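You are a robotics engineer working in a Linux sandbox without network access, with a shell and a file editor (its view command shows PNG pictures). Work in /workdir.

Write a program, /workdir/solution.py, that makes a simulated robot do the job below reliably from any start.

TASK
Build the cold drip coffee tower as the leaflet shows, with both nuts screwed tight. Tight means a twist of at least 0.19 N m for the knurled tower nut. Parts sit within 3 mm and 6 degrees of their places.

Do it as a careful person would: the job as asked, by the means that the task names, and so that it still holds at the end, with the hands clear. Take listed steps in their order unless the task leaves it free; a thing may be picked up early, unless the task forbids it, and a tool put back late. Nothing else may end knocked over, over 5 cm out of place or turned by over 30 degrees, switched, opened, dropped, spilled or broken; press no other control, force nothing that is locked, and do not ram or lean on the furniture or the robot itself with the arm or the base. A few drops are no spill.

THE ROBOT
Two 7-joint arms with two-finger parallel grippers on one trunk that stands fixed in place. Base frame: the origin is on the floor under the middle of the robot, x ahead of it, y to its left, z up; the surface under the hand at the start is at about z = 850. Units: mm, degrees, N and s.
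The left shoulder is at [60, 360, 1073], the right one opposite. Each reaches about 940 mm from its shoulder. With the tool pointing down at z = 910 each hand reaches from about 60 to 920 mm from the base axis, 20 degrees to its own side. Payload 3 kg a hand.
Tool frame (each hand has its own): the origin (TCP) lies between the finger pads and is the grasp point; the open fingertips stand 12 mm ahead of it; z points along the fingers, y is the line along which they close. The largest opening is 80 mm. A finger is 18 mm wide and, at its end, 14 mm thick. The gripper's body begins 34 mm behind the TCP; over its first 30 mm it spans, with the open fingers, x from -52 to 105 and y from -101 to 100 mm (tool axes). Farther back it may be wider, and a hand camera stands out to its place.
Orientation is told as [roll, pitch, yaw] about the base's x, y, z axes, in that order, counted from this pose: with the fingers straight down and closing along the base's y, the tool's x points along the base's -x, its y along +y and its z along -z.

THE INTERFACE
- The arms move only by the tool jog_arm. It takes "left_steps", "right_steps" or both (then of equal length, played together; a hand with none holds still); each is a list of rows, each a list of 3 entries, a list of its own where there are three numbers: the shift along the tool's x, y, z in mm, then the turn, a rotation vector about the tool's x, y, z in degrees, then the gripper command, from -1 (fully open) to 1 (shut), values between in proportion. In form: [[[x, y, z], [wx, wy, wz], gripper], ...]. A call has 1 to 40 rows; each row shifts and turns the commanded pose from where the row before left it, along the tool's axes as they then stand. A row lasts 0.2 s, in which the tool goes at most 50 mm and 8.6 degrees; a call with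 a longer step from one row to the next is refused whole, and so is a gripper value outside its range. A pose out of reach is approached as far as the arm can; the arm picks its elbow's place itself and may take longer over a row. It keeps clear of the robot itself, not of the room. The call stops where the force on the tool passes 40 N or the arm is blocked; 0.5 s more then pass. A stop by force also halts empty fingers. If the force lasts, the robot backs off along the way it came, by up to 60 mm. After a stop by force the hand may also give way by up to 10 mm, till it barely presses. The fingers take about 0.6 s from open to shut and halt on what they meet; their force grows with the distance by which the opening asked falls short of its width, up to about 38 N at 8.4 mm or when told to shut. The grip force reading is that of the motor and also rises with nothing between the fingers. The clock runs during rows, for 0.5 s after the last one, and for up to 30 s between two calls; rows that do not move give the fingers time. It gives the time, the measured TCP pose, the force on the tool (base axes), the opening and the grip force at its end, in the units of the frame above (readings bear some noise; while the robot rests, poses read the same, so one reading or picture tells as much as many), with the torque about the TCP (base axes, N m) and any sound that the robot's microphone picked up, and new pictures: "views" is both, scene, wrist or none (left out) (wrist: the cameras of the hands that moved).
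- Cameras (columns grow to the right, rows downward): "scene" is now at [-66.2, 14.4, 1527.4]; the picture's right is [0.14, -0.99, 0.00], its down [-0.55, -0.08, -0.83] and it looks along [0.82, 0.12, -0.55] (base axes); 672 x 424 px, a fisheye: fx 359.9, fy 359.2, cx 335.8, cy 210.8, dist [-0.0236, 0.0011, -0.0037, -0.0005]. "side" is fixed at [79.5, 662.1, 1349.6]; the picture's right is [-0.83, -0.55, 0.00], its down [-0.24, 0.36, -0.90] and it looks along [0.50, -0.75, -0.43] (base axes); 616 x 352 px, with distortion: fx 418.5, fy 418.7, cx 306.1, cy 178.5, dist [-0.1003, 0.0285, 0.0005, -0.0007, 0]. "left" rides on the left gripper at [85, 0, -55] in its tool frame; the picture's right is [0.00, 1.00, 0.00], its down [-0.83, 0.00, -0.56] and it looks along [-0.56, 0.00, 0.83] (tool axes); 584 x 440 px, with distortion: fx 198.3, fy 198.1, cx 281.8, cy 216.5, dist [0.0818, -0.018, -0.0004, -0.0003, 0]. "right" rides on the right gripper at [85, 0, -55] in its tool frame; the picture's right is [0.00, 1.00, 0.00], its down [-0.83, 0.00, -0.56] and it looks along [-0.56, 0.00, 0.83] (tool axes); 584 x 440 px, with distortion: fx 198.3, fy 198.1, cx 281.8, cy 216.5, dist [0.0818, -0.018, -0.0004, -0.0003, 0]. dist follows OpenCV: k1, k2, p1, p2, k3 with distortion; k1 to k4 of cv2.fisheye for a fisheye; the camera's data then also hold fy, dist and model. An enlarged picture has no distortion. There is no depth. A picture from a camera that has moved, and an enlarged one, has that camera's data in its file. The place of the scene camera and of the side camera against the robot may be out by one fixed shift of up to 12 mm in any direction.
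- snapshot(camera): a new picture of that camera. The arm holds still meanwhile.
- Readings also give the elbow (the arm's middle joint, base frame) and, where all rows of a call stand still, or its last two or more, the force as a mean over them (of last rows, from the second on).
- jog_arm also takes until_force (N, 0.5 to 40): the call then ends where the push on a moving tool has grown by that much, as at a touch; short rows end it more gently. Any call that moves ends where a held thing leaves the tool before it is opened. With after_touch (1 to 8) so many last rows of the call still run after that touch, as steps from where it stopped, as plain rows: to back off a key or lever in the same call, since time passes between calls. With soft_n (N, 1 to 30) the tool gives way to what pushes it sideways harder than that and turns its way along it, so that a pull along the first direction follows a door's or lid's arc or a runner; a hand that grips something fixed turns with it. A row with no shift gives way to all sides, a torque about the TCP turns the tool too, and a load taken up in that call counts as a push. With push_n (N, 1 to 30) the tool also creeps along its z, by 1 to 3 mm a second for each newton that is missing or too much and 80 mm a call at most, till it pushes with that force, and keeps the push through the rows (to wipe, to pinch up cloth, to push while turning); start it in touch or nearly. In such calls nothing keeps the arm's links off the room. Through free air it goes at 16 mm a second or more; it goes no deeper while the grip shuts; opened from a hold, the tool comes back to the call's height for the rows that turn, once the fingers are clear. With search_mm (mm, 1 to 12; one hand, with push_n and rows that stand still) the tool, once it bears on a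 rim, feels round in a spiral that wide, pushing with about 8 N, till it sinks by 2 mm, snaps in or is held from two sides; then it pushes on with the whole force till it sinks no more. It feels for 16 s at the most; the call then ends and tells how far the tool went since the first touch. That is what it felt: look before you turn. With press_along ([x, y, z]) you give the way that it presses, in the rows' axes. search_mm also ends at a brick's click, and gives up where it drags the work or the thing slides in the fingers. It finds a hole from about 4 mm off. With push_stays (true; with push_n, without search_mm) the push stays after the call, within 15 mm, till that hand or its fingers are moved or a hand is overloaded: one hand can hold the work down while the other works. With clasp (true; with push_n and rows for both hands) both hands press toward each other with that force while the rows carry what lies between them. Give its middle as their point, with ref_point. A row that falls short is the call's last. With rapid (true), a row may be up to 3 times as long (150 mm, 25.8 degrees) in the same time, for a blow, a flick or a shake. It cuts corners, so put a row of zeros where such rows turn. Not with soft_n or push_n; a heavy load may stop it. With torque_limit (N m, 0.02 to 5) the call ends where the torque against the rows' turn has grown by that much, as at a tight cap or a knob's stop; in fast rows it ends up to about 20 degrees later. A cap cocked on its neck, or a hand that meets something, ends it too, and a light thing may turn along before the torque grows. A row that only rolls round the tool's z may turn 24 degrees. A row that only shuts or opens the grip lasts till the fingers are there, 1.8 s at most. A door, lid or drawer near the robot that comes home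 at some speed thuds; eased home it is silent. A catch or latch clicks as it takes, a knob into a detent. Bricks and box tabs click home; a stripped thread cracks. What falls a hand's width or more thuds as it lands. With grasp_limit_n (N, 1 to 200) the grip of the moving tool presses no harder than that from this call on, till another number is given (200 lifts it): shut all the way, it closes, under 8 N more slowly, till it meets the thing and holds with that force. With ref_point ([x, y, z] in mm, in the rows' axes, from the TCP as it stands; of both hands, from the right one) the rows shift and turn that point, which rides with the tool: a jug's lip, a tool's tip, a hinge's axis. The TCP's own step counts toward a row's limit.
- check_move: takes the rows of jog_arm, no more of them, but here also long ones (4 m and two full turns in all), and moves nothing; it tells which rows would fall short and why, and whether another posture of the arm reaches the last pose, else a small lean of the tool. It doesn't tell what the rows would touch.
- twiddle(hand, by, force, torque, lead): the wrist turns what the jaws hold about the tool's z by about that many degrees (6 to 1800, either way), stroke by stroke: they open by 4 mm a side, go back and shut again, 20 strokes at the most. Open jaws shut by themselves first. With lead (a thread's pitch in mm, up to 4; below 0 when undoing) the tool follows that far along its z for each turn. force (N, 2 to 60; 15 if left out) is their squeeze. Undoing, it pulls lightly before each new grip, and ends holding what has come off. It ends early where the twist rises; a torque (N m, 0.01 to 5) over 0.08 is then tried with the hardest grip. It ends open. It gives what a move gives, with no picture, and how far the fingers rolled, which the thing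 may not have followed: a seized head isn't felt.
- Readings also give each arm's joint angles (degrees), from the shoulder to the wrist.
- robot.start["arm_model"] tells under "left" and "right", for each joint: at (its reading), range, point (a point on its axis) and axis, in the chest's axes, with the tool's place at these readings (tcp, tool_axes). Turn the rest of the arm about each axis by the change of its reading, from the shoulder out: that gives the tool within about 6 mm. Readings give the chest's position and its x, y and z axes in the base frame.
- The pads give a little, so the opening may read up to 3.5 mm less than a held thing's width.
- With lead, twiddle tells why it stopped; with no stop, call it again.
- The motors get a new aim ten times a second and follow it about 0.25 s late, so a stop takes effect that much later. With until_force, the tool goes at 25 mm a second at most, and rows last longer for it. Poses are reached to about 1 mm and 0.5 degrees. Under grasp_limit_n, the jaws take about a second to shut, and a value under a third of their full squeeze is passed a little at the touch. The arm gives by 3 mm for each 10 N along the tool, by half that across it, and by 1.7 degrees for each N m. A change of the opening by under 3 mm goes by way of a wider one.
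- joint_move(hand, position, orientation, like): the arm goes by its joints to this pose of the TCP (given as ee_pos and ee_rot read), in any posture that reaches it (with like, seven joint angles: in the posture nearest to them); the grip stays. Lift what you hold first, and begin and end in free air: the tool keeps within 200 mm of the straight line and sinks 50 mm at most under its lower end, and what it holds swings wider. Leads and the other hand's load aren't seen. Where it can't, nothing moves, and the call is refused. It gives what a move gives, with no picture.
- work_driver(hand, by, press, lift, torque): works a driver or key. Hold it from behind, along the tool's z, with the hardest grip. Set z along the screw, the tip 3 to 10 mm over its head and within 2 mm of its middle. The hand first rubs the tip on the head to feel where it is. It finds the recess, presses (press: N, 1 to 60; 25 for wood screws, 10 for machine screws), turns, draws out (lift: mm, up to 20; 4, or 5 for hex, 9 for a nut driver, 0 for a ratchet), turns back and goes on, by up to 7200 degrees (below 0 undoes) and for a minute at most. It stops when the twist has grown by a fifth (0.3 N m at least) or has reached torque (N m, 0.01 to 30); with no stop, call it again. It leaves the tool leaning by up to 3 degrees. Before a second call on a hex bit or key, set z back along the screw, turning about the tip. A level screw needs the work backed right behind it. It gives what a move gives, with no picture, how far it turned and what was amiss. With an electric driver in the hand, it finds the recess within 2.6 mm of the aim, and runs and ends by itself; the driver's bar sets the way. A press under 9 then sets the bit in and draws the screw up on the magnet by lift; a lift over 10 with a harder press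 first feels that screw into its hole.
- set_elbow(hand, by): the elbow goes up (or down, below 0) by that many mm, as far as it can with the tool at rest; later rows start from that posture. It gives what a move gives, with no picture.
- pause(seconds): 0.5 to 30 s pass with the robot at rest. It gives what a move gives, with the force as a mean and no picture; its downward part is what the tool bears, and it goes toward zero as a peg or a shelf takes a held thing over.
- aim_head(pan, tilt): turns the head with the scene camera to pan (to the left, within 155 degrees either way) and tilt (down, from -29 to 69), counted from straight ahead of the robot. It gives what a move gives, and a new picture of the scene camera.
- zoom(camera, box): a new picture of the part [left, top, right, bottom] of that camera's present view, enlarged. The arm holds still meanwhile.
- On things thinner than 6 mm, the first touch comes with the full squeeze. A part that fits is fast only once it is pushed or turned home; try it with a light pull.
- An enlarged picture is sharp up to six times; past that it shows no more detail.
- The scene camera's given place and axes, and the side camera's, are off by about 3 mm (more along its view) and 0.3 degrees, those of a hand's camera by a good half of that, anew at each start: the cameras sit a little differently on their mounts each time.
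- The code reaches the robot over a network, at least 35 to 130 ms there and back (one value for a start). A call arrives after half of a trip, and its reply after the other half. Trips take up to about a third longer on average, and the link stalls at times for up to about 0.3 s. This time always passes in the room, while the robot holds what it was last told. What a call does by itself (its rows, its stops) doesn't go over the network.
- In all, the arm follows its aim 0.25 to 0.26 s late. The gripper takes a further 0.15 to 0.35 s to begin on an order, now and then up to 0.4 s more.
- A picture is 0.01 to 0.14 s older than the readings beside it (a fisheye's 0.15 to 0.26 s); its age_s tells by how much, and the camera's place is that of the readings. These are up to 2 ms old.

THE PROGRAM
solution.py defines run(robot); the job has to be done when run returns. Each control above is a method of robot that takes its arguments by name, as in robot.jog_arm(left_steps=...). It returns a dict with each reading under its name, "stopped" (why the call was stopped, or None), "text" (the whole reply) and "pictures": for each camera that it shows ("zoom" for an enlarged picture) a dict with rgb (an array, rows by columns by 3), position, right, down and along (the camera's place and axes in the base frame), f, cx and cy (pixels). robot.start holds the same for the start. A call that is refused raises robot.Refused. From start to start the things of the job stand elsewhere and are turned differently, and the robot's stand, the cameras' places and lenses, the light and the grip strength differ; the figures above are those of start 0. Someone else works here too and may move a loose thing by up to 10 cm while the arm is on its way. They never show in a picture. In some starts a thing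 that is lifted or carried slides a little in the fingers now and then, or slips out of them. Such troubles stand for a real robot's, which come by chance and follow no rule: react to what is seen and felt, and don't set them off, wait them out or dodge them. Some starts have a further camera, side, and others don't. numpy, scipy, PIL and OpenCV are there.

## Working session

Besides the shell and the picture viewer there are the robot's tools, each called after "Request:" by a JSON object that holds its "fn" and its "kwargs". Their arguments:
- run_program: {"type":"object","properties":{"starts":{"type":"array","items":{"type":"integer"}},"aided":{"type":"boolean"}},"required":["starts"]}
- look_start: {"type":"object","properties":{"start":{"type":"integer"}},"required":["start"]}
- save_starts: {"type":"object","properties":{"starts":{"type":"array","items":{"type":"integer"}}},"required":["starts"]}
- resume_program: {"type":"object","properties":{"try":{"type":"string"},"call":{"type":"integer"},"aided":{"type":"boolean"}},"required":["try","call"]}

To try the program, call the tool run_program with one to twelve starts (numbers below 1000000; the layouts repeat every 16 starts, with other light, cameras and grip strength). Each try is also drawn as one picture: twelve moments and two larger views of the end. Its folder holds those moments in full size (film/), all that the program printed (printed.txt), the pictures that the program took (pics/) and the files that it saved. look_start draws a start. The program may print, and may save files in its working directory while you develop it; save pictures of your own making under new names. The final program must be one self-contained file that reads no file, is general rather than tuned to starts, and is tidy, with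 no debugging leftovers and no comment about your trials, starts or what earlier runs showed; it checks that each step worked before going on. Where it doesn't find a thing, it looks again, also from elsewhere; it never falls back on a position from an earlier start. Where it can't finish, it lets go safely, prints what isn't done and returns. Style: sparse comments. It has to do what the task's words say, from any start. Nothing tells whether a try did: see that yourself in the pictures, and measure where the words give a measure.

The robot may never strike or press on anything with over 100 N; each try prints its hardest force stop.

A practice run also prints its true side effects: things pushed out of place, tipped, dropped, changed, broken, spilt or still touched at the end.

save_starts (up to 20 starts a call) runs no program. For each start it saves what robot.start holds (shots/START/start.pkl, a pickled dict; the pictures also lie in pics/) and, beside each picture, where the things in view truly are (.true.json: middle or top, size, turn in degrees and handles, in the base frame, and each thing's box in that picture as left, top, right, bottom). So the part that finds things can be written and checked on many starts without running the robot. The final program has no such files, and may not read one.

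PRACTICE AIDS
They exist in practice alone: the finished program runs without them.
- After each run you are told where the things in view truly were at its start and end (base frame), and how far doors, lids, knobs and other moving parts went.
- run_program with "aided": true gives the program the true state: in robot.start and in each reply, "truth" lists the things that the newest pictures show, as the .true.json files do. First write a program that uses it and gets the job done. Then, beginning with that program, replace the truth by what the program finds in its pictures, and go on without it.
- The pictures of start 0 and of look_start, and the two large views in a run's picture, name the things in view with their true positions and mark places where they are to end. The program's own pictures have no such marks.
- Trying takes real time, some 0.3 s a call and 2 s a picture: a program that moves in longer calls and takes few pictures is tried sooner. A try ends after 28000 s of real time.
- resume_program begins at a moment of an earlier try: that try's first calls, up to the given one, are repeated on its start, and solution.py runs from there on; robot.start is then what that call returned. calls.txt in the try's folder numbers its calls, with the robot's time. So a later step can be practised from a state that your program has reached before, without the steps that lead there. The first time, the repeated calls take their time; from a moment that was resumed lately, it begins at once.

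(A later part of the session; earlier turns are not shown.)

Request:
{"fn": "run_program", "kwargs": {"starts": [1607,1610,1612,1613,1615]}}

```text
start 1607: the program ran to its end; ended at 1548 s after 975 calls; force stops 0; side effects: drip nut0 on the floor; picture: runs/046_start1607/film.png
truly, at the start (base frame, mm): tower base middle [612.0, 26.0, 979.0], turned -86.0 degrees; glass carafe middle [868.0, -90.0, 886.0], turned 142.0 degrees; carafe funnel middle [616.0, -154.0, 866.0], turned 61.0 degrees; brass column middle [695.0, 340.0, 908.0], turned -90.0 degrees; brass column middle [695.0, 290.0, 908.0], turned -90.0 degrees; brass column middle [695.0, 240.0, 908.0], turned -90.0 degrees; brass column middle [695.0, 190.0, 908.0], turned -90.0 degrees; dark shelf middle [615.0, 265.0, 873.0], turned -90.0 degrees; pale shelf middle [525.0, 265.0, 873.0], turned -90.0 degrees; grounds glass middle [499.0, 41.0, 886.0], turned 139.0 degrees; filter disc middle [419.0, -13.0, 874.0], turned -147.0 degrees; drip spreader middle [483.0, -195.0, 866.0], turned -135.0 degrees; drip valve middle [527.0, -285.0, 882.0], turned 150.0 degrees; tank bung middle [806.0, 178.0, 856.0], turned -140.0 degrees; water tank middle [705.0, -288.0, 904.0], turned -36.0 degrees; tank lid middle [764.0, -8.0, 863.0], turned -140.0 degrees
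truly, at the end (base frame, mm): tower base middle [612.0, 25.0, 979.0], turned -87.0 degrees; glass carafe middle [612.0, 25.0, 910.0], turned 143.0 degrees; carafe funnel middle [613.0, 25.0, 947.0], turned 48.0 degrees; brass column middle [609.0, 87.0, 1034.0], turned -117.0 degrees; brass column middle [615.0, -37.0, 1034.0], turned -135.0 degrees; brass column middle [615.0, -36.0, 924.0], turned -19.0 degrees; brass column middle [608.0, 87.0, 924.0], turned -101.0 degrees; dark shelf middle [612.0, 26.0, 979.0], turned -87.0 degrees; pale shelf middle [612.0, 26.0, 1089.0], turned -87.0 degrees; grounds glass middle [612.0, 26.0, 1010.0], turned 141.0 degrees; filter disc middle [613.0, 26.0, 1012.0], turned -129.0 degrees; drip spreader middle [612.0, 25.0, 1047.0], turned -132.0 degrees; drip valve middle [527.0, -286.0, 882.0], turned 150.0 degrees; tank bung middle [806.0, 178.0, 856.0], turned -140.0 degrees; water tank middle [705.0, -288.0, 904.0], turned -36.0 degrees; tank lid middle [764.0, -8.0, 863.0], turned -140.0 degrees
the nut slipped out of the fingers; trying again
Stopped: the nut could not be built in. Not built in: nut, valve, bung, tank, lid

start 1610: the program ran to its end; ended at 1356 s after 789 calls; force stops 0; side effects: none; picture: runs/046_start1610/film.png
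truly, at the start (base frame, mm): tower base middle [643.0, 27.0, 979.0], turned -98.0 degrees; glass carafe middle [789.0, 63.0, 886.0], turned -114.0 degrees; carafe funnel middle [797.0, -27.0, 858.0], turned -95.0 degrees; brass column middle [745.0, 340.0, 908.0], turned -90.0 degrees; brass column middle [745.0, 290.0, 908.0], turned -90.0 degrees; brass column middle [745.0, 240.0, 908.0], turned -90.0 degrees; brass column middle [745.0, 190.0, 908.0], turned -90.0 degrees; dark shelf middle [665.0, 265.0, 873.0], turned -90.0 degrees; pale shelf middle [575.0, 265.0, 873.0], turned -90.0 degrees; grounds glass middle [910.0, -122.0, 886.0], turned -176.0 degrees; filter disc middle [517.0, -286.0, 882.0], turned 150.0 degrees; drip spreader middle [510.0, 57.0, 858.0], turned -127.0 degrees; drip valve middle [516.0, -27.0, 865.0], turned -123.0 degrees; tank bung middle [453.0, 279.0, 856.0], turned 175.0 degrees; water tank middle [710.0, -288.0, 904.0], turned -73.0 degrees; tank lid middle [651.0, -158.0, 871.0], turned -151.0 degrees
truly, at the end (base frame, mm): tower base middle [643.0, 27.0, 979.0], turned -98.0 degrees; glass carafe middle [643.0, 27.0, 910.0], turned -48.0 degrees; carafe funnel middle [642.0, 27.0, 947.0], turned -179.0 degrees; brass column middle [652.0, 88.0, 924.0], turned -143.0 degrees; brass column middle [633.0, -34.0, 1034.0], turned -129.0 degrees; brass column middle [633.0, -34.0, 924.0], turned 22.0 degrees; brass column middle [652.0, 89.0, 1034.0], turned -99.0 degrees; dark shelf middle [643.0, 27.0, 979.0], turned -99.0 degrees; pale shelf middle [643.0, 27.0, 1089.0], turned -99.0 degrees; grounds glass middle [643.0, 27.0, 1010.0], turned 146.0 degrees; filter disc middle [643.0, 28.0, 1012.0], turned 172.0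 degrees; drip spreader middle [642.0, 27.0, 1047.0], turned -134.0 degrees; drip valve middle [635.0, 29.0, 1094.0], turned -98.0 degrees; tank bung middle [643.0, 28.0, 1110.0], turned -178.0 degrees; water tank middle [643.0, 28.0, 1150.0], turned -37.0 degrees; tank lid middle [643.0, 28.0, 1202.0], turned 81.0 degrees

start 1612: the program ran to its end; ended at 1110 s after 705 calls; force stops 0; side effects: none; picture: runs/046_start1612/film.png
truly, at the start (base frame, mm): tower base middle [478.0, -8.0, 979.0], turned -93.0 degrees; glass carafe middle [685.0, -70.0, 886.0], turned 161.0 degrees; carafe funnel middle [664.0, -173.0, 866.0], turned 122.0 degrees; brass column middle [696.0, 301.0, 908.0], turned -90.0 degrees; brass column middle [695.0, 251.0, 908.0], turned -90.0 degrees; brass column middle [695.0, 201.0, 908.0], turned -90.0 degrees; brass column middle [695.0, 151.0, 908.0], turned -90.0 degrees; dark shelf middle [615.0, 226.0, 873.0], turned -90.0 degrees; pale shelf middle [525.0, 226.0, 873.0], turned -90.0 degrees; grounds glass middle [839.0, -198.0, 886.0], turned 6.0 degrees; filter disc middle [679.0, -380.0, 874.0], turned 117.0 degrees; drip spreader middle [560.0, -202.0, 866.0], turned -155.0 degrees; drip valve middle [448.0, -300.0, 880.0], turned -178.0 degrees; tank bung middle [764.0, -37.0, 856.0], turned 43.0 degrees; water tank middle [653.0, -273.0, 904.0], turned -136.0 degrees; tank lid middle [541.0, -318.0, 871.0], turned -91.0 degrees
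truly, at the end (base frame, mm): tower base middle [478.0, -8.0, 979.0], turned -93.0 degrees; glass carafe middle [478.0, -9.0, 910.0], turned 173.0 degrees; carafe funnel middle [478.0, -8.0, 947.0], turned 134.0 degrees; brass column middle [475.0, -70.0, 1034.0], turned -139.0 degrees; brass column middle [481.0, 54.0, 1034.0], turned -123.0 degrees; brass column middle [481.0, 53.0, 924.0], turned -18.0 degrees; brass column middle [475.0, -70.0, 924.0], turned -48.0 degrees; dark shelf middle [478.0, -8.0, 979.0], turned 87.0 degrees; pale shelf middle [478.0, -8.0, 1089.0], turned -93.0 degrees; grounds glass middle [478.0, -8.0, 1010.0], turned 63.0 degrees; filter disc middle [479.0, -8.0, 1012.0], turned -171.0 degrees; drip spreader middle [478.0, -8.0, 1047.0], turned -127.0 degrees; drip valve middle [471.0, -8.0, 1094.0], turned -94.0 degrees; tank bung middle [479.0, -8.0, 1110.0], turned 39.0 degrees; water tank middle [479.0, -8.0, 1150.0], turned -108.0 degrees; tank lid middle [478.0, -9.0, 1202.0], turned -64.0 degrees

start 1613: the program ran to its end; ended at 1192 s after 716 calls; force stops 0; side effects: none; picture: runs/046_start1613/film.png
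truly, at the start (base frame, mm): tower base middle [630.0, 38.0, 979.0], turned -151.0 degrees; glass carafe middle [369.0, -57.0, 886.0], turned -92.0 degrees; carafe funnel middle [543.0, -213.0, 866.0], turned -173.0 degrees; brass column middle [637.0, 335.0, 908.0], turned -91.0 degrees; brass column middle [636.0, 285.0, 908.0], turned -91.0 degrees; brass column middle [635.0, 235.0, 908.0], turned -91.0 degrees; brass column middle [633.0, 185.0, 908.0], turned -91.0 degrees; dark shelf middle [555.0, 262.0, 873.0], turned -91.0 degrees; pale shelf middle [465.0, 264.0, 873.0], turned -91.0 degrees; grounds glass middle [746.0, -280.0, 886.0], turned 156.0 degrees; filter disc middle [391.0, 68.0, 874.0], turned 127.0 degrees; drip spreader middle [632.0, -99.0, 866.0], turned -3.0 degrees; drip valve middle [462.0, -119.0, 882.0], turned -148.0 degrees; tank bung middle [476.0, -45.0, 856.0], turned 94.0 degrees; water tank middle [713.0, -186.0, 898.0], turned -27.0 degrees; tank lid middle [510.0, -311.0, 870.0], turned -23.0 degrees
truly, at the end (base frame, mm): tower base middle [630.0, 39.0, 979.0], turned -151.0 degrees; glass carafe middle [629.0, 39.0, 910.0], turned -108.0 degrees; carafe funnel middle [630.0, 39.0, 947.0], turned 171.0 degrees; brass column middle [576.0, 9.0, 924.0], turned -152.0 degrees; brass column middle [685.0, 69.0, 924.0], turned -108.0 degrees; brass column middle [684.0, 69.0, 1034.0], turned -110.0 degrees; brass column middle [576.0, 9.0, 1034.0], turned -110.0 degrees; dark shelf middle [630.0, 39.0, 979.0], turned -151.0 degrees; pale shelf middle [630.0, 39.0, 1089.0], turned -151.0 degrees; grounds glass middle [630.0, 39.0, 1010.0], turned 170.0 degrees; filter disc middle [630.0, 38.0, 1012.0], turned 173.0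 degrees; drip spreader middle [630.0, 39.0, 1047.0], turned -19.0 degrees; drip valve middle [626.0, 46.0, 1094.0], turned -151.0 degrees; tank bung middle [630.0, 40.0, 1110.0], turned 108.0 degrees; water tank middle [630.0, 40.0, 1150.0], turned -13.0 degrees; tank lid middle [630.0, 40.0, 1202.0], turned 78.0 degrees

start 1615: the program ran to its end; ended at 1213 s after 707 calls; force stops 0; side effects: none; picture: runs/046_start1615/film.png
truly, at the start (base frame, mm): tower base middle [610.0, 83.0, 979.0], turned 180.0 degrees; glass carafe middle [772.0, -188.0, 886.0], turned -116.0 degrees; carafe funnel middle [468.0, 28.0, 858.0], turned -174.0 degrees; brass column middle [695.0, 340.0, 908.0], turned -90.0 degrees; brass column middle [695.0, 290.0, 908.0], turned -90.0 degrees; brass column middle [695.0, 240.0, 908.0], turned -90.0 degrees; brass column middle [695.0, 190.0, 908.0], turned -90.0 degrees; dark shelf middle [615.0, 265.0, 873.0], turned -90.0 degrees; pale shelf middle [525.0, 265.0, 873.0], turned -90.0 degrees; grounds glass middle [776.0, -41.0, 886.0], turned 115.0 degrees; filter disc middle [505.0, -206.0, 882.0], turned -89.0 degrees; drip spreader middle [799.0, -294.0, 858.0], turned 10.0 degrees; drip valve middle [608.0, -318.0, 865.0], turned -111.0 degrees; tank bung middle [681.0, -14.0, 856.0], turned 23.0 degrees; water tank middle [622.0, -238.0, 904.0], turned 157.0 degrees; tank lid middle [616.0, -111.0, 871.0], turned -104.0 degrees
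truly, at the end (base frame, mm): tower base middle [610.0, 83.0, 979.0], turned 179.0 degrees; glass carafe middle [610.0, 83.0, 910.0], turned -117.0 degrees; carafe funnel middle [610.0, 83.0, 947.0], turned -176.0 degrees; brass column middle [548.0, 84.0, 924.0], turned -136.0 degrees; brass column middle [672.0, 81.0, 924.0], turned -136.0 degrees; brass column middle [548.0, 84.0, 1034.0], turned -107.0 degrees; brass column middle [672.0, 81.0, 1034.0], turned -77.0 degrees; dark shelf middle [611.0, 83.0, 979.0], turned 179.0 degrees; pale shelf middle [611.0, 83.0, 1089.0], turned 178.0 degrees; grounds glass middle [611.0, 83.0, 1010.0], turned 84.0 degrees; filter disc middle [610.0, 82.0, 1012.0], turned -30.0 degrees; drip spreader middle [611.0, 83.0, 1047.0], turned 38.0 degrees; drip valve middle [610.0, 91.0, 1094.0], turned 178.0 degrees; tank bung middle [610.0, 83.0, 1110.0], turned 22.0 degrees; water tank middle [610.0, 83.0, 1150.0], turned -70.0 degrees; tank lid middle [610.0, 83.0, 1202.0], turned -91.0 degrees
```

```bash
cd /workdir && cat runs/046_start1607/printed.txt | head; ls runs/046_start1607 runs/046_start1607/film; cat dev/lg | head -30; wc -l runs/046_start1607/calls.txt; wc -l src/*
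```

```text
the nut slipped out of the fingers; trying again
Stopped: the nut could not be built in. Not built in: nut, valve, bung, tank, lid
runs/046_start1607:
calls.txt
film
film.png
pics
printed.txt
solution.py

runs/046_start1607/film:
00_0s.png
01_40s.png
02_104s.png
03_151s.png
04_211s.png
05_298s.png
06_456s.png
07_631s.png
08_940s.png
09_1126s.png
10_1317s.png
11_1548s.png
#!/bin/bash
# lg RUN [from_call to_call] : with range shows moves as well
f=$(ls -d /workdir/runs/$1 /workdir/runs/$1_* 2>/dev/null| head -1)/log.txt
if [ -n "$2" ]; then awk -v a=$2 -v b=$3 '$1>=a && $1<=b' $f | grep -v -E " view |> refit|> observe"; else grep -E "> fit_in|< (choose|observe|refit|inspect|search)|!|REFUSED|TEXT|Error" $f; fi | sed -E 's/ +/ /g; s/\[ /[/g; s/ \]/]/g; s/,//g; s/until_force/uf/; s/ [0-9.]+s (None )?/ /; s/TRUE-EST/TE/' | cut -c1-${W:-175}
975 runs/046_start1607/calls.txt
   113 src/10_geometry.py
   128 src/20_chain.py
   208 src/30_shapes.py
   254 src/40_vision.py
   268 src/45_find.py
   149 src/50_arm.py
   367 src/60_plan.py
   668 src/70_job.py
  2155 total
```

View /workdir/runs/046_start1607/film.png

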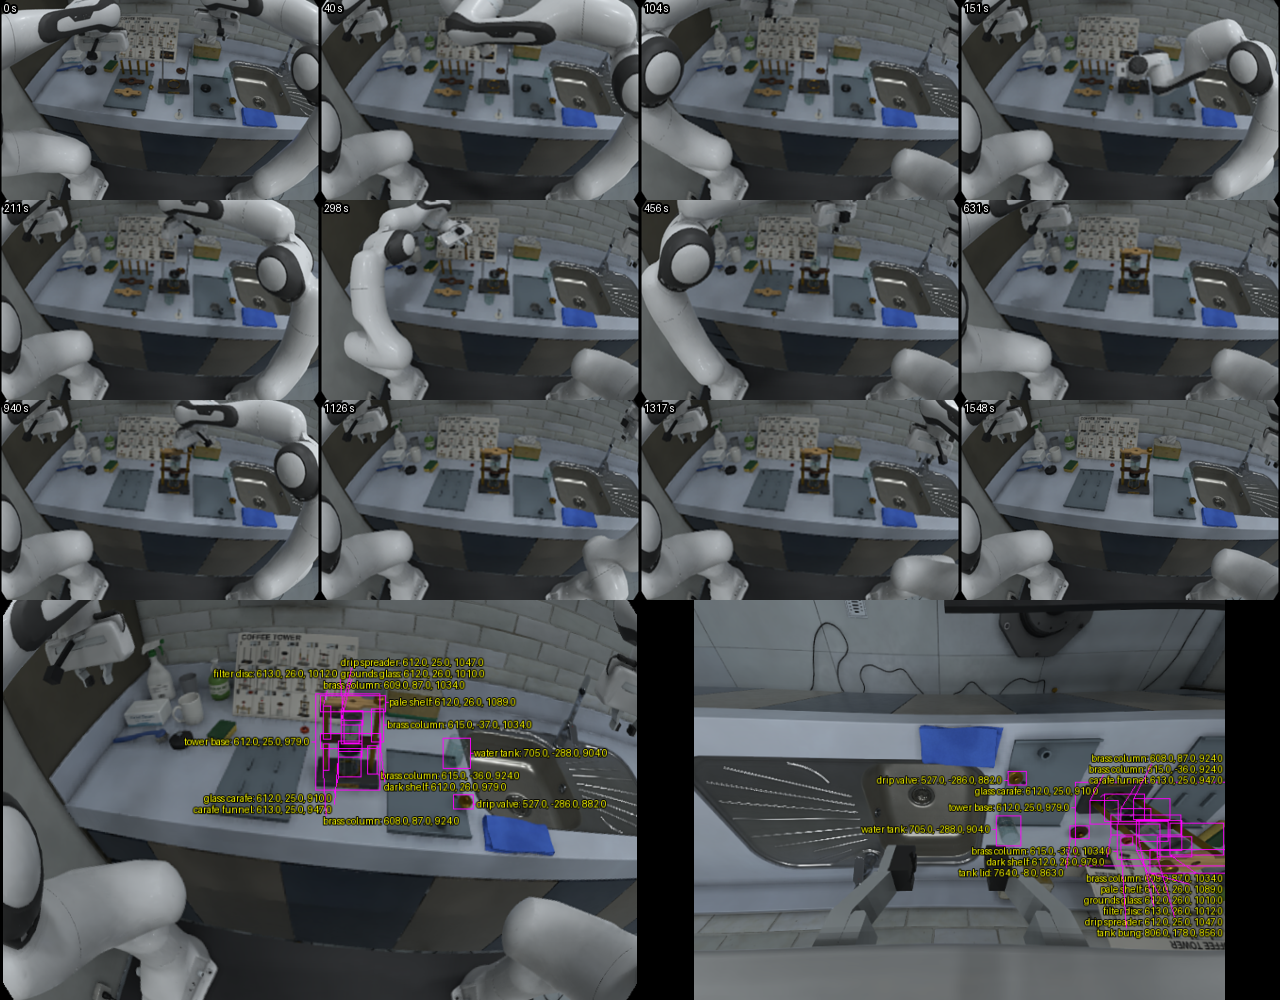

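```bash
cd /workdir && sed -n 1,400p src/70_job.py
```

```text
# ---------------------------------------------------------------- the job

@dataclass(eq=False)
class Step:
    name: str
    support: str
    place: tuple  # in the support's frame
    depth: float
    falls: tuple = (0,)


THREAD, PITCH = 7.5, 1.25  # how far a nut runs down its rod, in all and in one turn
SEATED = 0.14  # N m that a nut stands only on its seat
TWISTS = (0.28,) * 4 + (0.25, 0.25, 0.22, 0.22) + (0.2,) * 4 + (0.19,) * 6  # N m; a weak grip slips at the first ones
SPIRAL = np.sqrt(np.arange(1, 13))[:, None] * circle(21)[np.arange(12) * 8 % 21]
STEPS = (Step('carafe', 'base', (0, 0, DECK), 8),
         Step('funnel', 'carafe', (0, 0, 65), 7),
         *(Step('column', 'base', (x, 0, DECK), ROD_TOP - DECK, (0, 15, 35)) for x in (ROD_X, -ROD_X)),
         Step('dark shelf', 'base', (0, 0, DECK + 100), ROD_TOP - DECK - 100),
         Step('grounds glass', 'dark shelf', (0, 0, 0), 10),
         Step('filter', 'grounds glass', (0, 0, 14), 58, (21, 25, 29)),  # the fingers don't fit into the glass
         Step('spreader', 'grounds glass', (0, 0, 66), 6),
         *(Step('column', 'base', (x, 0, DECK + 110), ROD_TOP - DECK - 110, (0, 10)) for x in (ROD_X, -ROD_X)),
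         Step('pale shelf', 'base', (0, 0, DECK + 210), ROD_TOP - DECK - 210),
         *(Step('nut', 'base', (x, 0, DECK + 220 + THREAD), 6.5) for x in (ROD_X, -ROD_X)),
         Step('valve', 'pale shelf', (0, 0, -14.5), 24.5),
         Step('bung', 'valve', (0, 0, 34.5), 13.5),
         Step('tank', 'bung', (0, 0, 0), 13.5),
         Step('lid', 'tank', (0, 0, 85), 7))


def differs(A, B, shape, distance, angle):
    return norm(apply(A - B, shape.middle)) > distance or norm(rotvec(inv(A) @ B)) > angle


class Job:
    def __init__(self, robot):
        self.robot, readings = robot, dict(robot.start)
        self.arms = [Arm(robot, readings, side) for side in ('left', 'right')]
        self.parts, self.built, self.terrain, self.base = [], {}, None, None
        self.detours, self.tried, self.venture = 0, [], None

    def planner(self, parked=False, daring=0, without=()):
        return Planner(self.arms, [p for p in self.parts if p not in without], self.terrain, self.tried, parked, daring)

    def arm_near(self, point):
        return self.arms[int(point[1] < 0)]

    @property
    def carrier(self):
        return next((arm for arm in self.arms if arm.load), None)

    @property
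    def loose(self):
        return [p for p in self.parts if p.seat is None and p.kind.grips]

    @property
    def needed(self):
        return [KINDS[step.name] for step in STEPS if step not in self.built]

    @property
    def tower(self):
        return Shape(*(s for p in self.parts if p.seat is not None for s in p.kind.shape.placed(p.seat)))

    def set_tower(self, T):
        for part in self.parts:
            if part.seat is not None:
                part.pose = T @ part.seat

    def screens(self, part):
        return [(p.kind.shape, p.pose) for p in self.parts if p is not part and norm((p.middle - part.middle)[:2]) < 200]

    def park(self, arm):
        if np.abs(arm.joints - arm.home_joints).max() > 10:
            self.planner().travel(arm, arm.home, arm.home_joints)

    def take_over(self, arm):
        self.park(self.arms[arm is self.arms[0]])

    # ------------------------------------------------------------ looking round

    def survey(self, arm, attempt):
        """Top views of this arm's side of the counter, from other places at each attempt."""
        self.take_over(arm)
        views, offset = [], 45 * circle(5)[2 * attempt % 5] * (attempt > 0)
        for x, y, z, pitch in ((440, 400, 1250, 0), (440, 80, 1250, 0), (640, 230, 1215, 4)):
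            planner, x, y = self.planner(), x + offset[0], (y + offset[1]) * arm.outward
            goals = np.array([shift(x - back, y, z + back / 2) @ turn(pitch * Y) @ DOWN for back in (0, 60, 140)])
            index, q = arm.chain.postures(goals, (0,))
            for i in np.flatnonzero(planner.clearance(arm, q) > 30)[:1]:
                planner.travel(arm, goals[index[i]], q[i])
                tiles = [view for near, far in ((260, 600), (590, 1100)) for side in range(-560, 560, 280)
                         if abs(side + 140 - y) < 400
                         for view in arm.look(corners((near, side - 5, COUNTER), (far, side + 285, COUNTER)))]
                views.append(top_view(tiles, COUNTER))
        return views

    def calibrate(self, arm, earlier):
        """Finds how the camera sits on the hand, from pictures of the base taken from several sides."""
        self.take_over(arm)
        planner, views = self.planner(), []
        for goal, joints in planner.vantages(arm, self.base.pose[:3, 3], 430, 6, 1):
            try:
                planner.travel(arm, goal, joints)
            except Blocked:
                continue
            views += arm.look(apply(self.base.pose, corners((-100, -65, 0), (100, 65, 60))))
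            if len(views) in (1, 5):
                views += arm.look(apply(self.base.pose, corners((-75, -20, 150), (75, 20, ROD_TOP + 10))))
        if len(views) < 4:
            raise Trouble('the base cannot be seen from enough sides')
        twist, spread = np.zeros(12), np.array([2, 2, 2, 0.2, 0.2, 0.2, 4, 4, 3, 0.05, 0.05, 2])
        for reach in (3, 2.5, 2, 1.2, 0.7, 0.4, 0.25, 0.2, 0.2):
            mount, T = nudged(arm.mount, arm.mount, twist[:6]), nudged(self.base.pose, self.base.pose, twist[6:])
            for view in views:
                view.camera = view.tool @ mount
            lines = outlines(BASE, T, views, 4)
            twist += pull(lines, [np.dstack([-o.flow(o.view.camera), o.flow(T)]) for o in lines], reach, spread, twist)
        if edge_match(BASE, T, views) < 0.45:
            raise Trouble('the base is not where it was first seen')
        for view in earlier:
            view.camera = view.tool @ mount @ inv(view.tool @ arm.mount) @ view.camera
        arm.mount, self.base.pose = mount, T
        return views

    def prepare(self, attempt):
        for arm in self.arms:
            arm.rise(max(1, 1240 - arm.tool[2, 3]))
        surveys = [self.survey(arm, attempt) for arm in self.arms]
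        for arm, views in zip(self.arms, surveys):
            arm.cast = counter_cast(views)
            for view in views:
                view.cast = arm.cast
        views = sum(surveys, [])
        found = candidates(KINDS['base'], views, ground_grid(*WORK_AREA, COUNTER), 4)
        if not found:
            raise Trouble('the base is not in sight')
        self.base = Part(KINDS['base'], max(found, key=lambda fit: fit[0])[1], np.eye(4))
        self.parts = [self.base]
        close = sum((self.calibrate(arm, earlier) for arm, earlier in zip(self.arms[::-1], surveys[::-1])), [])
        either_way = self.base.pose, self.base.pose @ turn(180 * Z)
        self.base.pose = max(either_way, key=lambda T: name_plate_shows(T, views + close))
        ground = ground_grid(*WORK_AREA, self.base.pose[2, 3])
        self.parts += identify([KINDS['holder'], *self.needed], views, [ground], self.parts, [(BASE, self.base.pose)])
        self.terrain = Terrain(views, ground, self.parts)
        self.check_fallen(self.loose)

    def look_round(self, arm, point, distance, count, *patches):
        """Pictures of each patch of spots, from several sides."""
        self.take_over(arm)
        planner, views = self.planner(), []
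        for goal, joints in planner.vantages(arm, point, distance, count, 0.3):
            with suppress(Blocked):
                planner.travel(arm, goal, joints)
                views += [view for spots in patches for view in arm.look(spots)]
        return views

    def search_near(self, arm, part):
        """Looks for a part around where it was; it is forgotten if it isn't there."""
        point = np.r_[part.middle[:2], self.terrain.level]
        self.parts = [p for p in self.parts if p is not part]
        if part.middle[2] < point[2]:
            self.search_sink()
        elif views := self.look_round(arm, point, 340, 3, point + corners((-150, -150, 0), (150, 150, 40))):
            ground = ground_grid(point - 190, point + 190, point[2])
            self.parts += identify([part.kind], views, [ground], self.parts, self.screens(part))

    def search_sink(self):
        point = self.terrain.sink - BOWL_DEPTH * Z
        patch, ground = corners((-105, -105, 0), (105, 105, 30)), ground_grid(point - 190, point + 190, point[2])
        patches = [point + 85 * spot + patch for spot in (X + Y, X - Y, Y - X, -X - Y, 0)]
        if views := self.look_round(self.arm_near(point), point, 450, 3, *patches):
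            missing = list((Counter(self.needed) - Counter(p.kind for p in self.loose)).elements())
            self.parts += identify(missing, views, [ground], self.parts, least=0.36)

    def search_tower(self, arm, step):
        """Looks for a missing part on its seat and on the rest of the tower. Gives a doubtful sighting, if any."""
        part = Part(KINDS[step.name], seat := self.seats(step)[0].pose)
        self.parts.append(part)
        foot, top = self.base.pose[:3, 3], max(ROD_TOP, part.skin[:, 2].max() - self.terrain.level)
        spots = apply(self.base.pose, corners((-100, -70, 0), (100, 70, top)))
        views = self.look_round(arm, foot + 0.6 * top * Z, 0.4 * top + 190, 4, spots)
        if self.refit_tower(arm, views) and self.inspect(step, part, views):
            return self.accept(step, part)
        self.parts.remove(part)
        floors = [ground_grid(foot - 130, foot + 130, foot[2] + height) for height in np.arange(DECK, top, 16)]
        self.parts += [p for p in identify([part.kind], views, floors, self.parts, self.screens(part))
                       if (np.abs(apply(inv(self.base.pose), p.middle)[:2]) < (95, 60)).all()]
        return None if part.pose is seat else part

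    def find_tower(self, arm):
        """Looks for the tower around where it was."""
        was, tower, point = self.base.pose, self.tower, self.base.pose[:3, 3]
        views = self.look_round(arm, point, tower.height + 240, 3, point + corners((-190, -190, 0), (190, 190, 150)))
        ground = ground_grid(point - 240, point + 240, point[2])
        rots = [turn(spin * Z) @ pose(rot=was[:3, :3]) for spin in range(-90, 90, 6)]
        seen = sightings(BASE, rots, tone_map(views, ['black', 'walnut', 'beech'], ground + DECK * Z), ground, 3)
        guesses = [was] + [T for poses in seen for T in poses[:3]]
        guesses = [seek(tower, T, views, (12, 12, 0.3, FIXED, FIXED, 7), blurs=(7, 5, 3), tries=1200)[0] for T in guesses]
        score, T = settle(tower, [was] + guesses, views, (3, 3, 0.5, 0.08, 0.08, 2))
        if score < 0.15:
            raise Trouble('the tower is not in sight')
        self.set_tower(T)

    def count(self, kind):
        return sum(p.kind is kind for p in self.loose)

    def search_all(self, attempt):
        views = sum((self.survey(arm, attempt + 1) for arm in self.arms), [])
        earlier, fixed = self.loose, [p for p in self.parts if p not in self.loose]
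        self.parts = fixed + identify(self.needed, views, [self.terrain.ground], fixed, [(self.tower, self.base.pose)])
        for part in earlier:  # the tower may hide it now
            if self.count(part.kind) < self.needed.count(part.kind) and possible(part, self.parts, 0):
                self.parts.append(part)
        self.check_fallen([p for p in self.loose if p not in earlier])

    def find(self, step, attempt):
        """Gives whether the step's part is known to be somewhere, after a search if need be."""
        kind = KINDS[step.name]
        missing = self.count(kind) < (self.needed.count(kind) if attempt < 2 else 1)
        if (missing or attempt in (5, 10, 17)) and not self.carrier:
            self.search_all(attempt)
        if not self.count(kind):
            self.search_sink()
        if not self.count(kind):
            cocked = self.search_tower(self.arm_near(self.base.middle), step)
            self.parts += [cocked] if cocked and not self.count(kind) else []
        return self.count(kind) > 0 or step in self.built

    def check_fallen(self, parts):
        """Takes a closer look at what seems, from afar, to lie on its side or its head."""
        for part in parts:
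            if 60 < lean(part.pose) < (120 if part.kind.reversible else 181):
                self.search_near(self.arm_near(part.middle), part)

    # ------------------------------------------------------------ taking a part

    def seats(self, step):
        support = next(p for p in self.parts if p.seat is not None and p.kind.name == step.support)
        T = pose(apply(support.pose, step.place), self.base.pose[:3, :3])
        return [Target(T, step.depth, fall, support, cost=(fall - step.falls[0]) / 5) for fall in step.falls]

    def rests(self, part, shunned=()):
        """Places to put a part down, to take it again in a better way or with the other hand."""
        shape = part.kind.shape
        tilts = {53: 0, 66: 4, 131: 25} if shape is VALVE else {0: 0, 90: 25} if shape.height > 45 else {0: 0, 30: 5}
        if shape in (FUNNEL, SPREADER, LID):
            tilts[45] = 8

        def stretch(points):
            far = np.max([norm((points - arm.chain.points[1])[..., :2]) for arm in self.arms], 0)
            near = sum(np.maximum(300 - norm(points - other.middle), 0) for other in shunned)
            return (np.maximum(np.abs(far - 650) - 60, 0) / 35) ** 2 + near / 8

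        spots = self.terrain.free_spots(min(shape.radius, 35), [p for p in self.parts if p is not part], stretch, 4)
        return [Target(pose(spot), tilt=side, cost=cost + more + 24 + 15 * self.detours)
                for spot, more in spots for tilt, cost in tilts.items() for side in {tilt, -tilt}]

    def targets(self, step, part):
        if part.kind.name == step.name:
            return [*self.seats(step), *self.rests(part), Target(None, tilt=0, cost=55 + 10 * self.detours)]
        return self.rests(part, [p for p in self.loose if p.kind.name == step.name])

    def observe(self, arm, part, views):
        """Adds a close picture of the part to the views and fits it anew. Gives whether it is still there."""
        def odds(fit):
            off_floor = np.abs(apply(fit[1], shape.skin)[:, 2].min() - floors).min()
            support = np.concatenate([[0]] + [line.support(0.1) for line in outlines(shape, fit[1], views, 2, screens)])
            return support.sum() / np.sqrt(len(support)) * (1 + 0.03 * (fit[1][2, 2] - np.clip(off_floor, 1.5, 6)))

        kind, shape = part.kind, part.kind.shape
        views += arm.look_at(part.middle, shape.size + 12)
        guesses, floors, screens = [part.pose], self.terrain.floors(part), self.screens(part)
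        if lean(part.pose) > 3:
            guesses += [about(part.middle, turn(10 * part.pose[:3, :3] @ axis)) @ part.pose for axis in circle(4)]
        fits = [fit_loose(kind, guesses, views, floors, screens, 2)]
        if 180 in kind.leans and (lean(part.pose) > 60 or len(views) > 1):
            fits.append(fit_loose(kind, [fits[0][1] @ shape.flip], views, floors, screens, 2))
        score, T = max(fits, key=odds)
        if edge_match(shape, T, views[-1:], screens) / kind.usual + min(score, 0.55) < 1.1:
            return False
        part.pose = T
        return True

    def find_grip(self, parts, targets, darings, without=()):
        """The best grip; the worse it is, the longer the search goes on."""
        best = np.inf, None
        for daring, offsets in itertools.product(darings, ((0, 0), (5, 10), (10, 5))):
            if best[0] > 25 + 7 * daring:
                found = self.planner(True, daring, without).best_grip(parts, targets, offsets)
                best = min(best, found, key=lambda choice: choice[0])
        return best[1]

    def find_drag(self, parts, darings, without=()):
        drags = (self.planner(True, daring, without).best_drag(part) for daring in darings for part in parts)
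        return next(filter(None, drags), None)

    def choose_grip(self, step):
        """A grip on the step's part, or on a part that has to make way for the hand; at worst the part is dragged."""
        for part in self.loose:
            if part.kind.reversible and part.pose[:3, 2] @ (Z - X / 4) < 0:
                part.pose = part.pose @ part.kind.shape.flip
        parts = [p for p in self.loose if p.kind.name == step.name]
        others = sorted(set(self.loose) - set(parts), key=lambda p: norm(p.middle - parts[0].middle) - p.kind.shape.height)
        take, drag = partial(self.find_grip, parts, self.targets(step, parts[0])), partial(self.find_drag, parts)
        for means, darings in ((take, (0, 5)), (take, (10, 14)), (drag, (0, 7, 16))):
            if grip := means(darings):
                return grip
            for count, other in enumerate(others[:4], 1):
                in_the_way = means(darings[-1:], others[:count])
                if in_the_way and (grip := self.find_grip([other], self.targets(step, other), (0, 5))):
                    return grip
        for part in parts:
            self.search_near(self.arm_near(part.middle), part)
        raise Trouble(f'the {step.name} cannot be gripped where it was seen')

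    def pick(self, grip):
        """Gives whether the part is gripped; if not, its place or what is known of it has changed."""
        arm, part, shape = grip.arm, grip.part, grip.part.kind.shape
        self.take_over(arm)
        planner, planned, views = self.planner(), part.pose, []
        self.venture = arm, part.pose @ grip.grasp
        planner.travel(arm, planner.stand_off(part, part.pose @ grip.grasp), grip.joints)
        arm.opening, stand_off = grip.opening, arm.tool
        for back in (36, 0):
            if not self.observe(arm, part, views):
                arm.move((stand_off, 20))
                self.tried.append(self.venture)
                self.search_near(arm, part)
                return False
            if differs(planned, part.pose, shape, 5, 8):
                arm.move((stand_off, 20))
                return False
            goal = part.pose @ grip.grasp @ shift(z=-back)
            arm.move((goal @ shift(z=-28), 5), (goal @ shift(z=-5), 5), (goal, 2), until_force=4)
            if 1.5 < norm((arm.tool - goal)[:3, 3]) < 8:  # rows stray a little, so a fingertip may have grazed the floor
                arm.reach(goal)
            if norm((arm.tool - goal)[:3, 3]) > 3.5:
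                arm.move((stand_off, 10))
                raise Trouble(f'the hand met something on its way to the {part.kind.name}')
        if grip.way is not None:
            arm.wipe(grip.way)
            self.search_near(arm, part)
            return False
        if not arm.take(grip):
            arm.move((stand_off, 10))
            raise Trouble(f'the fingers missed the {part.kind.name}')
        return True

    # ------------------------------------------------------------ building it in

    def refit_tower(self, arm, views):
        """Gives whether the tower stands about where it did."""
        tower, screens = self.tower, [(arm.load.kind.shape, arm.tool @ arm.hold)] if arm.load else []
        T = polish(tower, self.base.pose, views, (1.5, 1.5, 0.3, 0.05, 0.05, 1), None, screens, (2, 1.2, 0.7, 0.4, 0.2))
        if found := edge_match(tower, T, views, screens, 0.5, 0.01) > 0.36:
            self.set_tower(T)
        return found

    def refit_hold(self, arm, views):
        """Measures how the part sits between the pads, where it can only slide and swivel."""
        kind, frame, T = arm.load.kind, arm.tool @ shift(z=3), arm.tool @ arm.hold
        spin = 1 if kind.period else 0.15
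        kept = polish(kind.shape, T, views, (0.5, 0.15, 0.5, 0.3, 0.7, spin), frame, (), (0.8, 0.4, 0.2, 0.1))
        spread = (4, 0.2, 4, 0.4, 7, 2 * spin)
        slid = polish(kind.shape, seek(kind.shape, T, views, spread, frame, tries=1500)[0], views, spread, frame, (),
                      (0.8, 0.4, 0.2, 0.1))
        guesses = [(1, kept), (0.83, slid)]
        if self.tried and 180 in kind.leans:  # after a fall it may have been taken by the wrong end
            guesses.append((0.7, polish(kind.shape, kept @ kind.shape.flip, views, (1, 0.2, 1, 0.4, 2, spin), frame)))
        arm.hold = inv(arm.tool) @ max(guesses, key=lambda g: g[0] * edge_match(kind.shape, g[1], views, slack=0.15))[1]

    def hand_over(self, arm, step):
        """Passes the part to the other hand, which takes it from its top."""
        part, other = arm.load, self.arms[arm is self.arms[0]]
        self.refit_hold(arm, arm.look_at(apply(arm.tool @ arm.hold, part.kind.shape.middle), part.kind.shape.size + 12))
        self.detours += 1
        tool, joints, grip = self.planner(parked=True).meeting(arm, other, self.targets(step, part))
        self.planner().travel(arm, tool, joints)
        part.pose = arm.tool @ arm.hold
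        self.planner().travel(other, part.pose @ grip.grasp @ shift(z=-STAND_OFF), grip.joints)
        try:
            other.grip(grip.opening)
            other.glide(part.pose @ grip.grasp)
            if other.take(grip):
                self.release(arm, 10)
        finally:
            idle = other if arm.load else arm
            idle.glide(idle.aim @ shift(z=-STAND_OFF))
            self.park(idle)

    def carry(self, step):
        """Brings the part over its seat, or else over a free spot. Gives the arm, that target and the tool's pose at it."""
        part, shape = self.carrier.load, self.carrier.load.kind.shape
        for _ in range(5):
            arm, planner, stood = self.carrier, self.planner(daring=5), self.base.pose
            held, found = arm.hold, planner.best_release(arm, arm.width + 1, self.targets(step, part))
            if not found:
                raise Trouble(f'there is no way to put the {part.kind.name} down')
            target, tool, joints = found
```

```bash
cd /workdir && head -3 runs/046_start1607/calls.txt | cut -c1-200; awk '{print}' runs/046_start1607/calls.txt | sed -n 385,500p | cut -c1-110; ls runs/046_start1607/pics | wc -l
```

```text
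1 2.0 s jog_arm
2 3.8 s jog_arm
3 6.0 s joint_move
385 496.3 s jog_arm
386 496.4 s zoom
387 499.2 s jog_arm
388 500.4 s jog_arm
389 502.7 s jog_arm
390 504.9 s joint_move
391 506.4 s joint_move
392 506.5 s zoom
393 506.6 s zoom
394 507.8 s joint_move
395 507.9 s zoom
396 508.1 s zoom
397 509.0 s joint_move
398 511.1 s jog_arm
399 511.2 s zoom
400 511.3 s zoom
401 511.4 s zoom
402 512.8 s pause
403 513.7 s joint_move
404 514.5 s joint_move
405 515.3 s joint_move
406 516.2 s joint_move
407 517.0 s joint_move
408 518.0 s joint_move
409 518.9 s joint_move
410 519.8 s joint_move
411 520.7 s joint_move
412 521.6 s joint_move
413 522.5 s joint_move
414 523.3 s joint_move
415 524.2 s joint_move
416 525.4 s jog_arm
417 527.0 s jog_arm
418 527.1 s zoom
419 527.2 s zoom
420 529.4 s jog_arm
421 532.4 s joint_move
422 532.5 s zoom
423 535.6 s jog_arm
424 536.5 s joint_move
425 536.5 s zoom
426 539.4 s jog_arm
427 540.6 s jog_arm
428 542.8 s jog_arm
429 544.4 s joint_move
430 545.4 s joint_move
431 545.5 s zoom
432 545.6 s zoom
433 546.6 s joint_move
434 548.0 s jog_arm
435 548.1 s zoom
436 548.2 s zoom
437 548.4 s zoom
438 549.8 s pause
439 550.6 s joint_move
440 551.5 s joint_move
441 552.3 s joint_move
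442 553.1 s joint_move
443 554.0 s joint_move
444 554.9 s joint_move
445 555.8 s joint_move
446 556.7 s joint_move
447 557.5 s joint_move
448 558.4 s joint_move
449 559.3 s joint_move
450 560.1 s joint_move
451 561.0 s joint_move
452 562.2 s jog_arm
453 563.8 s jog_arm
454 563.9 s zoom
455 564.0 s zoom
456 566.3 s jog_arm
457 569.1 s joint_move
458 569.2 s zoom
459 572.4 s jog_arm
460 572.5 s zoom
461 575.2 s jog_arm
462 576.9 s jog_arm
463 579.1 s jog_arm
464 580.9 s joint_move
465 583.1 s joint_move
466 583.2 s zoom
467 583.4 s zoom
468 584.4 s joint_move
469 585.9 s jog_arm
470 586.0 s zoom
471 586.1 s zoom
472 587.5 s pause
473 588.4 s joint_move
474 589.2 s joint_move
475 590.0 s joint_move
476 590.9 s joint_move
477 591.7 s joint_move
478 592.5 s joint_move
479 593.4 s joint_move
480 594.2 s joint_move
481 595.2 s jog_arm
482 597.0 s jog_arm
483 597.1 s zoom
484 597.2 s zoom
485 598.8 s jog_arm
486 602.0 s joint_move
487 603.9 s joint_move
488 604.0 s zoom
489 607.2 s jog_arm
490 608.1 s joint_move
491 608.2 s zoom
492 611.2 s jog_arm
493 612.1 s joint_move
494 613.3 s jog_arm
495 615.7 s jog_arm
496 617.0 s jog_arm
497 618.6 s joint_move
498 618.8 s zoom
499 621.1 s joint_move
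500 621.2 s zoom
906
```

```bash
cd /workdir && sed -n 400,668p src/70_job.py
```

```text
            target, tool, joints = found
            if target.pose is None:
                self.hand_over(arm, step)
                continue
            self.venture = arm, tool
            planner.travel(arm, shift(z=planner.entry(target)) @ tool, joints)
            self.refit_hold(arm, arm.look_at(apply(arm.tool @ arm.hold, shape.middle), shape.size + 12))
            if target.tilt is None and not self.refit_tower(arm, arm.look(self.base.skin)):
                self.find_tower(arm)
                if differs(stood, self.base.pose, BASE, 3, 3):
                    continue
                planner.travel(arm, shift(z=planner.entry(target)) @ tool, joints)
            if not differs(held, arm.hold, shape, 2.5, 4):
                return arm, target, tool
        raise Trouble(f'the {part.kind.name} does not stay put in the fingers')

    def seated_tool(self, arm, target):
        """The tool pose nearest to the present one that seats the held part."""
        now = arm.tool @ arm.hold
        rot = align(now[:3, 2], target.pose[:3, 2]) @ now
        if period := arm.load.kind.period:
            miss = wrap(heading(target.pose[:3, 0]) - heading(rot[:3, 0]), period)
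            rot = turn(miss * (abs(miss) < 12) * target.pose[:3, 2]) @ rot
        return pose(target.pose[:3, 3], rot[:3, :3]) @ inv(arm.hold)

    def line_up(self, arm, step):
        """Measures the held part against the tower from just above. Gives the tool's pose with the part seated."""
        shape = arm.load.kind.shape
        for _ in range(3):
            hover = shift(z=step.depth + 9) @ self.seated_tool(arm, self.seats(step)[0])
            if arm.tool[2, 3] > hover[2, 3] + 12:
                arm.reach(shift(z=arm.tool[2, 3] - hover[2, 3]) @ hover)
                if arm.move((hover, 40), until_force=5):
                    raise Trouble(f'something is in the way of the {step.name}')
            else:
                arm.reach(hover)
            mouth = self.seats(step)[0].pose[:3, 3] + step.depth * Z
            views = arm.look(self.base.skin) + arm.look_at(mouth + 8 * Z, shape.radius + 14)
            self.refit_hold(arm, views + (arm.look(apply(arm.tool @ arm.hold, shape.skin)) if shape.height > 40 else []))
            if lean(arm.tool @ arm.hold) > 20:
                raise Trouble(f'the {step.name} has turned in the fingers')
            self.refit_tower(arm, views)
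            goal = self.seated_tool(arm, self.seats(step)[0])
            if norm((goal - hover)[:2, 3]) < 2.5:
                break
        return goal

    def insert(self, arm, step, fall):
        """Lowers the held part onto its seat. If it meets the rim it is rubbed round on it, or else dabbed."""
        depth, bottom = step.depth, fall - 1.5 * (step.name == 'nut')
        for attempt in range(4):
            goal = centre = self.line_up(arm, step)
            arm.call('pause', arm.aim, seconds=0.5)
            free = arm.support
            entered = arm.lower(goal, depth + np.array([2, -0.5, -2, -4]), free)
            heights = arm.tool[2, 3] - goal[2, 3] + np.array([2.5] * (attempt % 2) + [-1.1, -2.5])
            for offset in (0.45 + 0.2 * (attempt // 2)) * SPIRAL:
                if entered:
                    break
                goal = pose(offset) @ centre
                entered = arm.lower(goal, heights, free)
            if entered:
                stride = 16 if step.name == 'column' else 6
                arm.lower(goal, [*np.arange(depth - 9, bottom + 3, -stride), bottom + 2, bottom], free + 2)
            left = arm.tool[2, 3] - goal[2, 3]
            if left < fall + np.clip(depth / 18 + attempt, 2.5, depth - 2.5):
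                return
            arm.glide(shift(z=max(1, depth + 6 - left)) @ arm.aim)
        raise Trouble(f'the {step.name} does not go onto its seat')

    def release(self, arm, room):
        arm.load.pose, arm.load = arm.tool @ arm.hold, None
        arm.grip(arm.width + room)

    def inspect(self, step, part, views):
        """Whether the part sits where it belongs. If it is seen to sit otherwise, that pose is kept."""
        shape, seat, screens = part.kind.shape, self.seats(step)[0].pose, self.screens(part)
        body = VALVE_BODY if shape is VALVE else shape
        seated = polish(body, seat, views, (0.7, 0.7, 0.3, 0.1, 0.1, FIXED), None, screens, (1, 0.6, 0.3, 0.2))
        loose = settle(body, [seated, shift(z=4) @ seated], views, (1.5, 1.5, 2, 4, 4, FIXED), screens)[1]
        fit, rival = (edge_match(body, T, views, screens) / part.kind.usual for T in (seated, loose))
        if rival > max(1.2 * fit, 0.7) and differs(seated, loose, body, 2.5, 5):
            part.pose = loose
            return False
        if fit < 0.6:
            return False
        if shape is VALVE:
            spun, clarity = find_knob(seated, views, screens)
            if clarity > 0.1:
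                part.pose = spun
            return clarity > 0.1 and not differs(seat, spun, shape, 3, 2.8 if len(views) > 1 else 1.6)
        part.pose = seated
        return True

    def put_down(self, arm, tool):
        above = arm.aim
        arm.move((shift(z=8) @ tool, 40), (shift(z=-5) @ tool, 1), until_force=3)
        self.release(arm, 20)
        arm.rise(above[2, 3] - arm.tool[2, 3])
        self.detours += 1

    def fit_in(self, step):
        """One go at a step."""
        if not self.carrier:
            if not self.pick(grip := self.choose_grip(step)):
                return
            grip.arm.rise(self.planner().lift(grip.part))
        part, (arm, target, tool) = self.carrier.load, self.carry(step)
        if target.tilt is not None:
            return self.put_down(arm, tool)
        above = arm.tool[2, 3]
        try:
            self.insert(arm, step, target.fall)
            self.release(arm, 10)
            arm.rise(35)
            if step.name == 'nut':  # it is checked by feel as it is screwed down
                return self.accept(step, part)
            views = arm.look(self.base.skin) + arm.look_at(part.middle, part.kind.shape.size + 15)
        finally:
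            arm.rise(max(15, above - arm.tool[2, 3]))
        self.refit_tower(arm, views)
        if self.tried or self.detours or not self.inspect(step, part, views[-1:]):
            spots = part.middle + (part.kind.shape.size + 10) * corners(-np.ones(3), np.ones(3))
            views = self.look_round(arm, part.middle, self.planner().top - part.middle[2] + 170, 3, spots)
            if not self.inspect(step, part, views):
                return
        self.accept(step, part)

    def accept(self, step, part):
        part.seat, self.built[step] = inv(self.base.pose) @ part.pose, part

    # ------------------------------------------------------------ screwing a nut down

    def straddle(self, grip):
        """Brings the open fingers round the nut, from above unless they are there already."""
        arm, nut, stood = grip.arm, grip.part, self.base.pose
        above = shift(z=32) @ nut.pose @ grip.grasp
        if norm(arm.tool[:3, 3] - apply(nut.pose, grip.grasp[:3, 3])) > 15:
            self.planner().travel(arm, above, grip.joints)
            arm.grip(40)
        if not self.refit_tower(arm, arm.look(self.base.skin)):
            arm.rise(45)
            self.find_tower(arm)
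            if differs(stood, self.base.pose, BASE, 3, 3):
                raise Trouble('the tower has moved')
            self.planner().travel(arm, above, grip.joints)
        arm.glide(pose(apply(nut.pose, grip.grasp[:3, 3]), arm.aim[:3, :3]))

    def stroke(self, grip, twist, sweep=STROKE):
        """Turns the nut a little with the hardest grip. Gives whether it stood that twist."""
        first, last = (grip.part.pose @ turn(side * sweep / 2 * Z) @ grip.grasp for side in (1, -1))
        grip.arm.move((first, 10))
        grip.arm.reach(first)
        grip.arm.grip(0)
        if abs(grip.arm.width - grip.width) > 4:
            raise Trouble('the fingers missed the nut')
        stopped = grip.arm.move((last, 10), torque_limit=twist - min(0, grip.arm.twist + 0.02))
        grip.arm.grip(40)
        return 'torque' in str(stopped)

    def run_down(self, grip, left):
        """Turns the nut on, of which so many turns are left. Gives by how many, and the reason if it was stopped."""
        arm = grip.arm
        if lean(grip.grasp) < 179:
            return STROKE / 360, self.stroke(grip, 0.22)
        turns = left - 1.5 if left > 2 else max(left, 0) + 1.5  # the seat is only felt in a call that begins loose
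        reply = arm.call('twiddle', hand=arm.side, by=360 * turns, force=15, torque=TWISTS[0], lead=PITCH)
        arm.grip(40)
        arm.rise(32)
        return max(abs(reply['fingers rolled']) / 360, 0.5), reply['stopped']

    def screw(self, step):
        """Runs the nut down its rod until the twist says that it is tight."""
        nut = self.built[step]
        turns = first = max(0, step.place[2] - nut.seat[2, 3]) / PITCH
        nut.pose = shift(z=-PITCH * turns) @ self.seats(step)[0].pose
        grip = self.planner(parked=True).turning_grip(nut)
        arm, twists, seated = grip.arm, list(TWISTS), False
        self.take_over(arm)
        self.venture = arm, nut.pose @ grip.grasp
        try:
            while twists and turns < 3 * THREAD / PITCH:
                nut.seat = shift(z=-min(THREAD, PITCH * turns)) @ pose(step.place)
                self.set_tower(self.base.pose)
                self.straddle(grip)
                if turns == first and not arm.feels(grip.width):
                    arm.lost, nut.seat = self.built.pop(step), None
                    raise Trouble('the nut is not on its rod')
                if not seated and turns >= THREAD / PITCH:
                    seated = self.stroke(grip, SEATED)
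                sweep = STROKE - 15 * (len(twists) % 4)  # so that the pads meet the knurl differently each time
                if seated and self.stroke(grip, twists.pop(0), sweep):
                    return
                if not seated:
                    more, seated = self.run_down(grip, THREAD / PITCH - turns)
                    turns += more
                    if 'rose to the torque' in str(seated):
                        return
            if not seated:
                raise Trouble('the nut does not run down its rod')
            print('The fingers slip on a seated nut before the full twist is felt: it may not be tight.')
        finally:
            arm.grip(40)
            arm.rise(45)

    # ------------------------------------------------------------ the whole

    def recover(self, step):
        """Looks for a part that has slipped out of the fingers."""
        for arm in self.arms:
            if part := arm.lost:
                arm.lost, count = None, len(self.parts)
                by_tower = norm((part.middle - self.base.middle)[:2]) < 170 and part.kind.name == step.name
                arm.grip(min(part.kind.grips[0][0], 30))
                if by_tower:
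                    arm.rise(max(15, self.planner().top + 60 - arm.tool[2, 3]))
                    self.parts.remove(part)
                    self.search_tower(arm, step)
                if not by_tower or len(self.parts) < count:
                    self.search_near(arm, part)

    def work_on(self, step):
        self.detours, self.tried, in_vain = 0, [], 0
        for attempt in range(24):
            self.venture = None
            try:
                self.recover(step)
                if step not in self.built and not self.find(step, attempt):
                    if (in_vain := in_vain + 1) == 5:
                        break
                elif step not in self.built:
                    self.fit_in(step)
                if step in self.built:
                    return self.screw(step) if step.name == 'nut' else None
            except Trouble as trouble:
                print(f'{trouble}; trying again')
                self.tried += [self.venture] if self.venture else []
        raise Trouble(f'the {step.name} could not be built in')

    def build(self):
        for attempt in range(4):
            try:
                self.prepare(attempt)
                break
            except Trouble as trouble:
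                print(f'{trouble}; looking again')
        else:
            raise Trouble('the base could not be found')
        for step in STEPS[len(self.built):]:
            self.work_on(step)

    def let_go(self):
        for arm in self.arms:
            with suppress(Trouble):
                planner = self.planner()
                if arm.load and (found := planner.best_release(arm, arm.width + 1, self.rests(arm.load))):
                    target, tool, joints = found
                    planner.travel(arm, shift(z=planner.entry(target)) @ tool, joints)
                    self.put_down(arm, tool)
                self.park(arm)


def run(robot):
    job = Job(robot)
    try:
        job.build()
    except (Trouble, robot.Refused) as trouble:
        print(f'Stopped: {trouble}. Not built in:', ', '.join(step.name for step in STEPS if step not in job.built))
    job.let_go()
```

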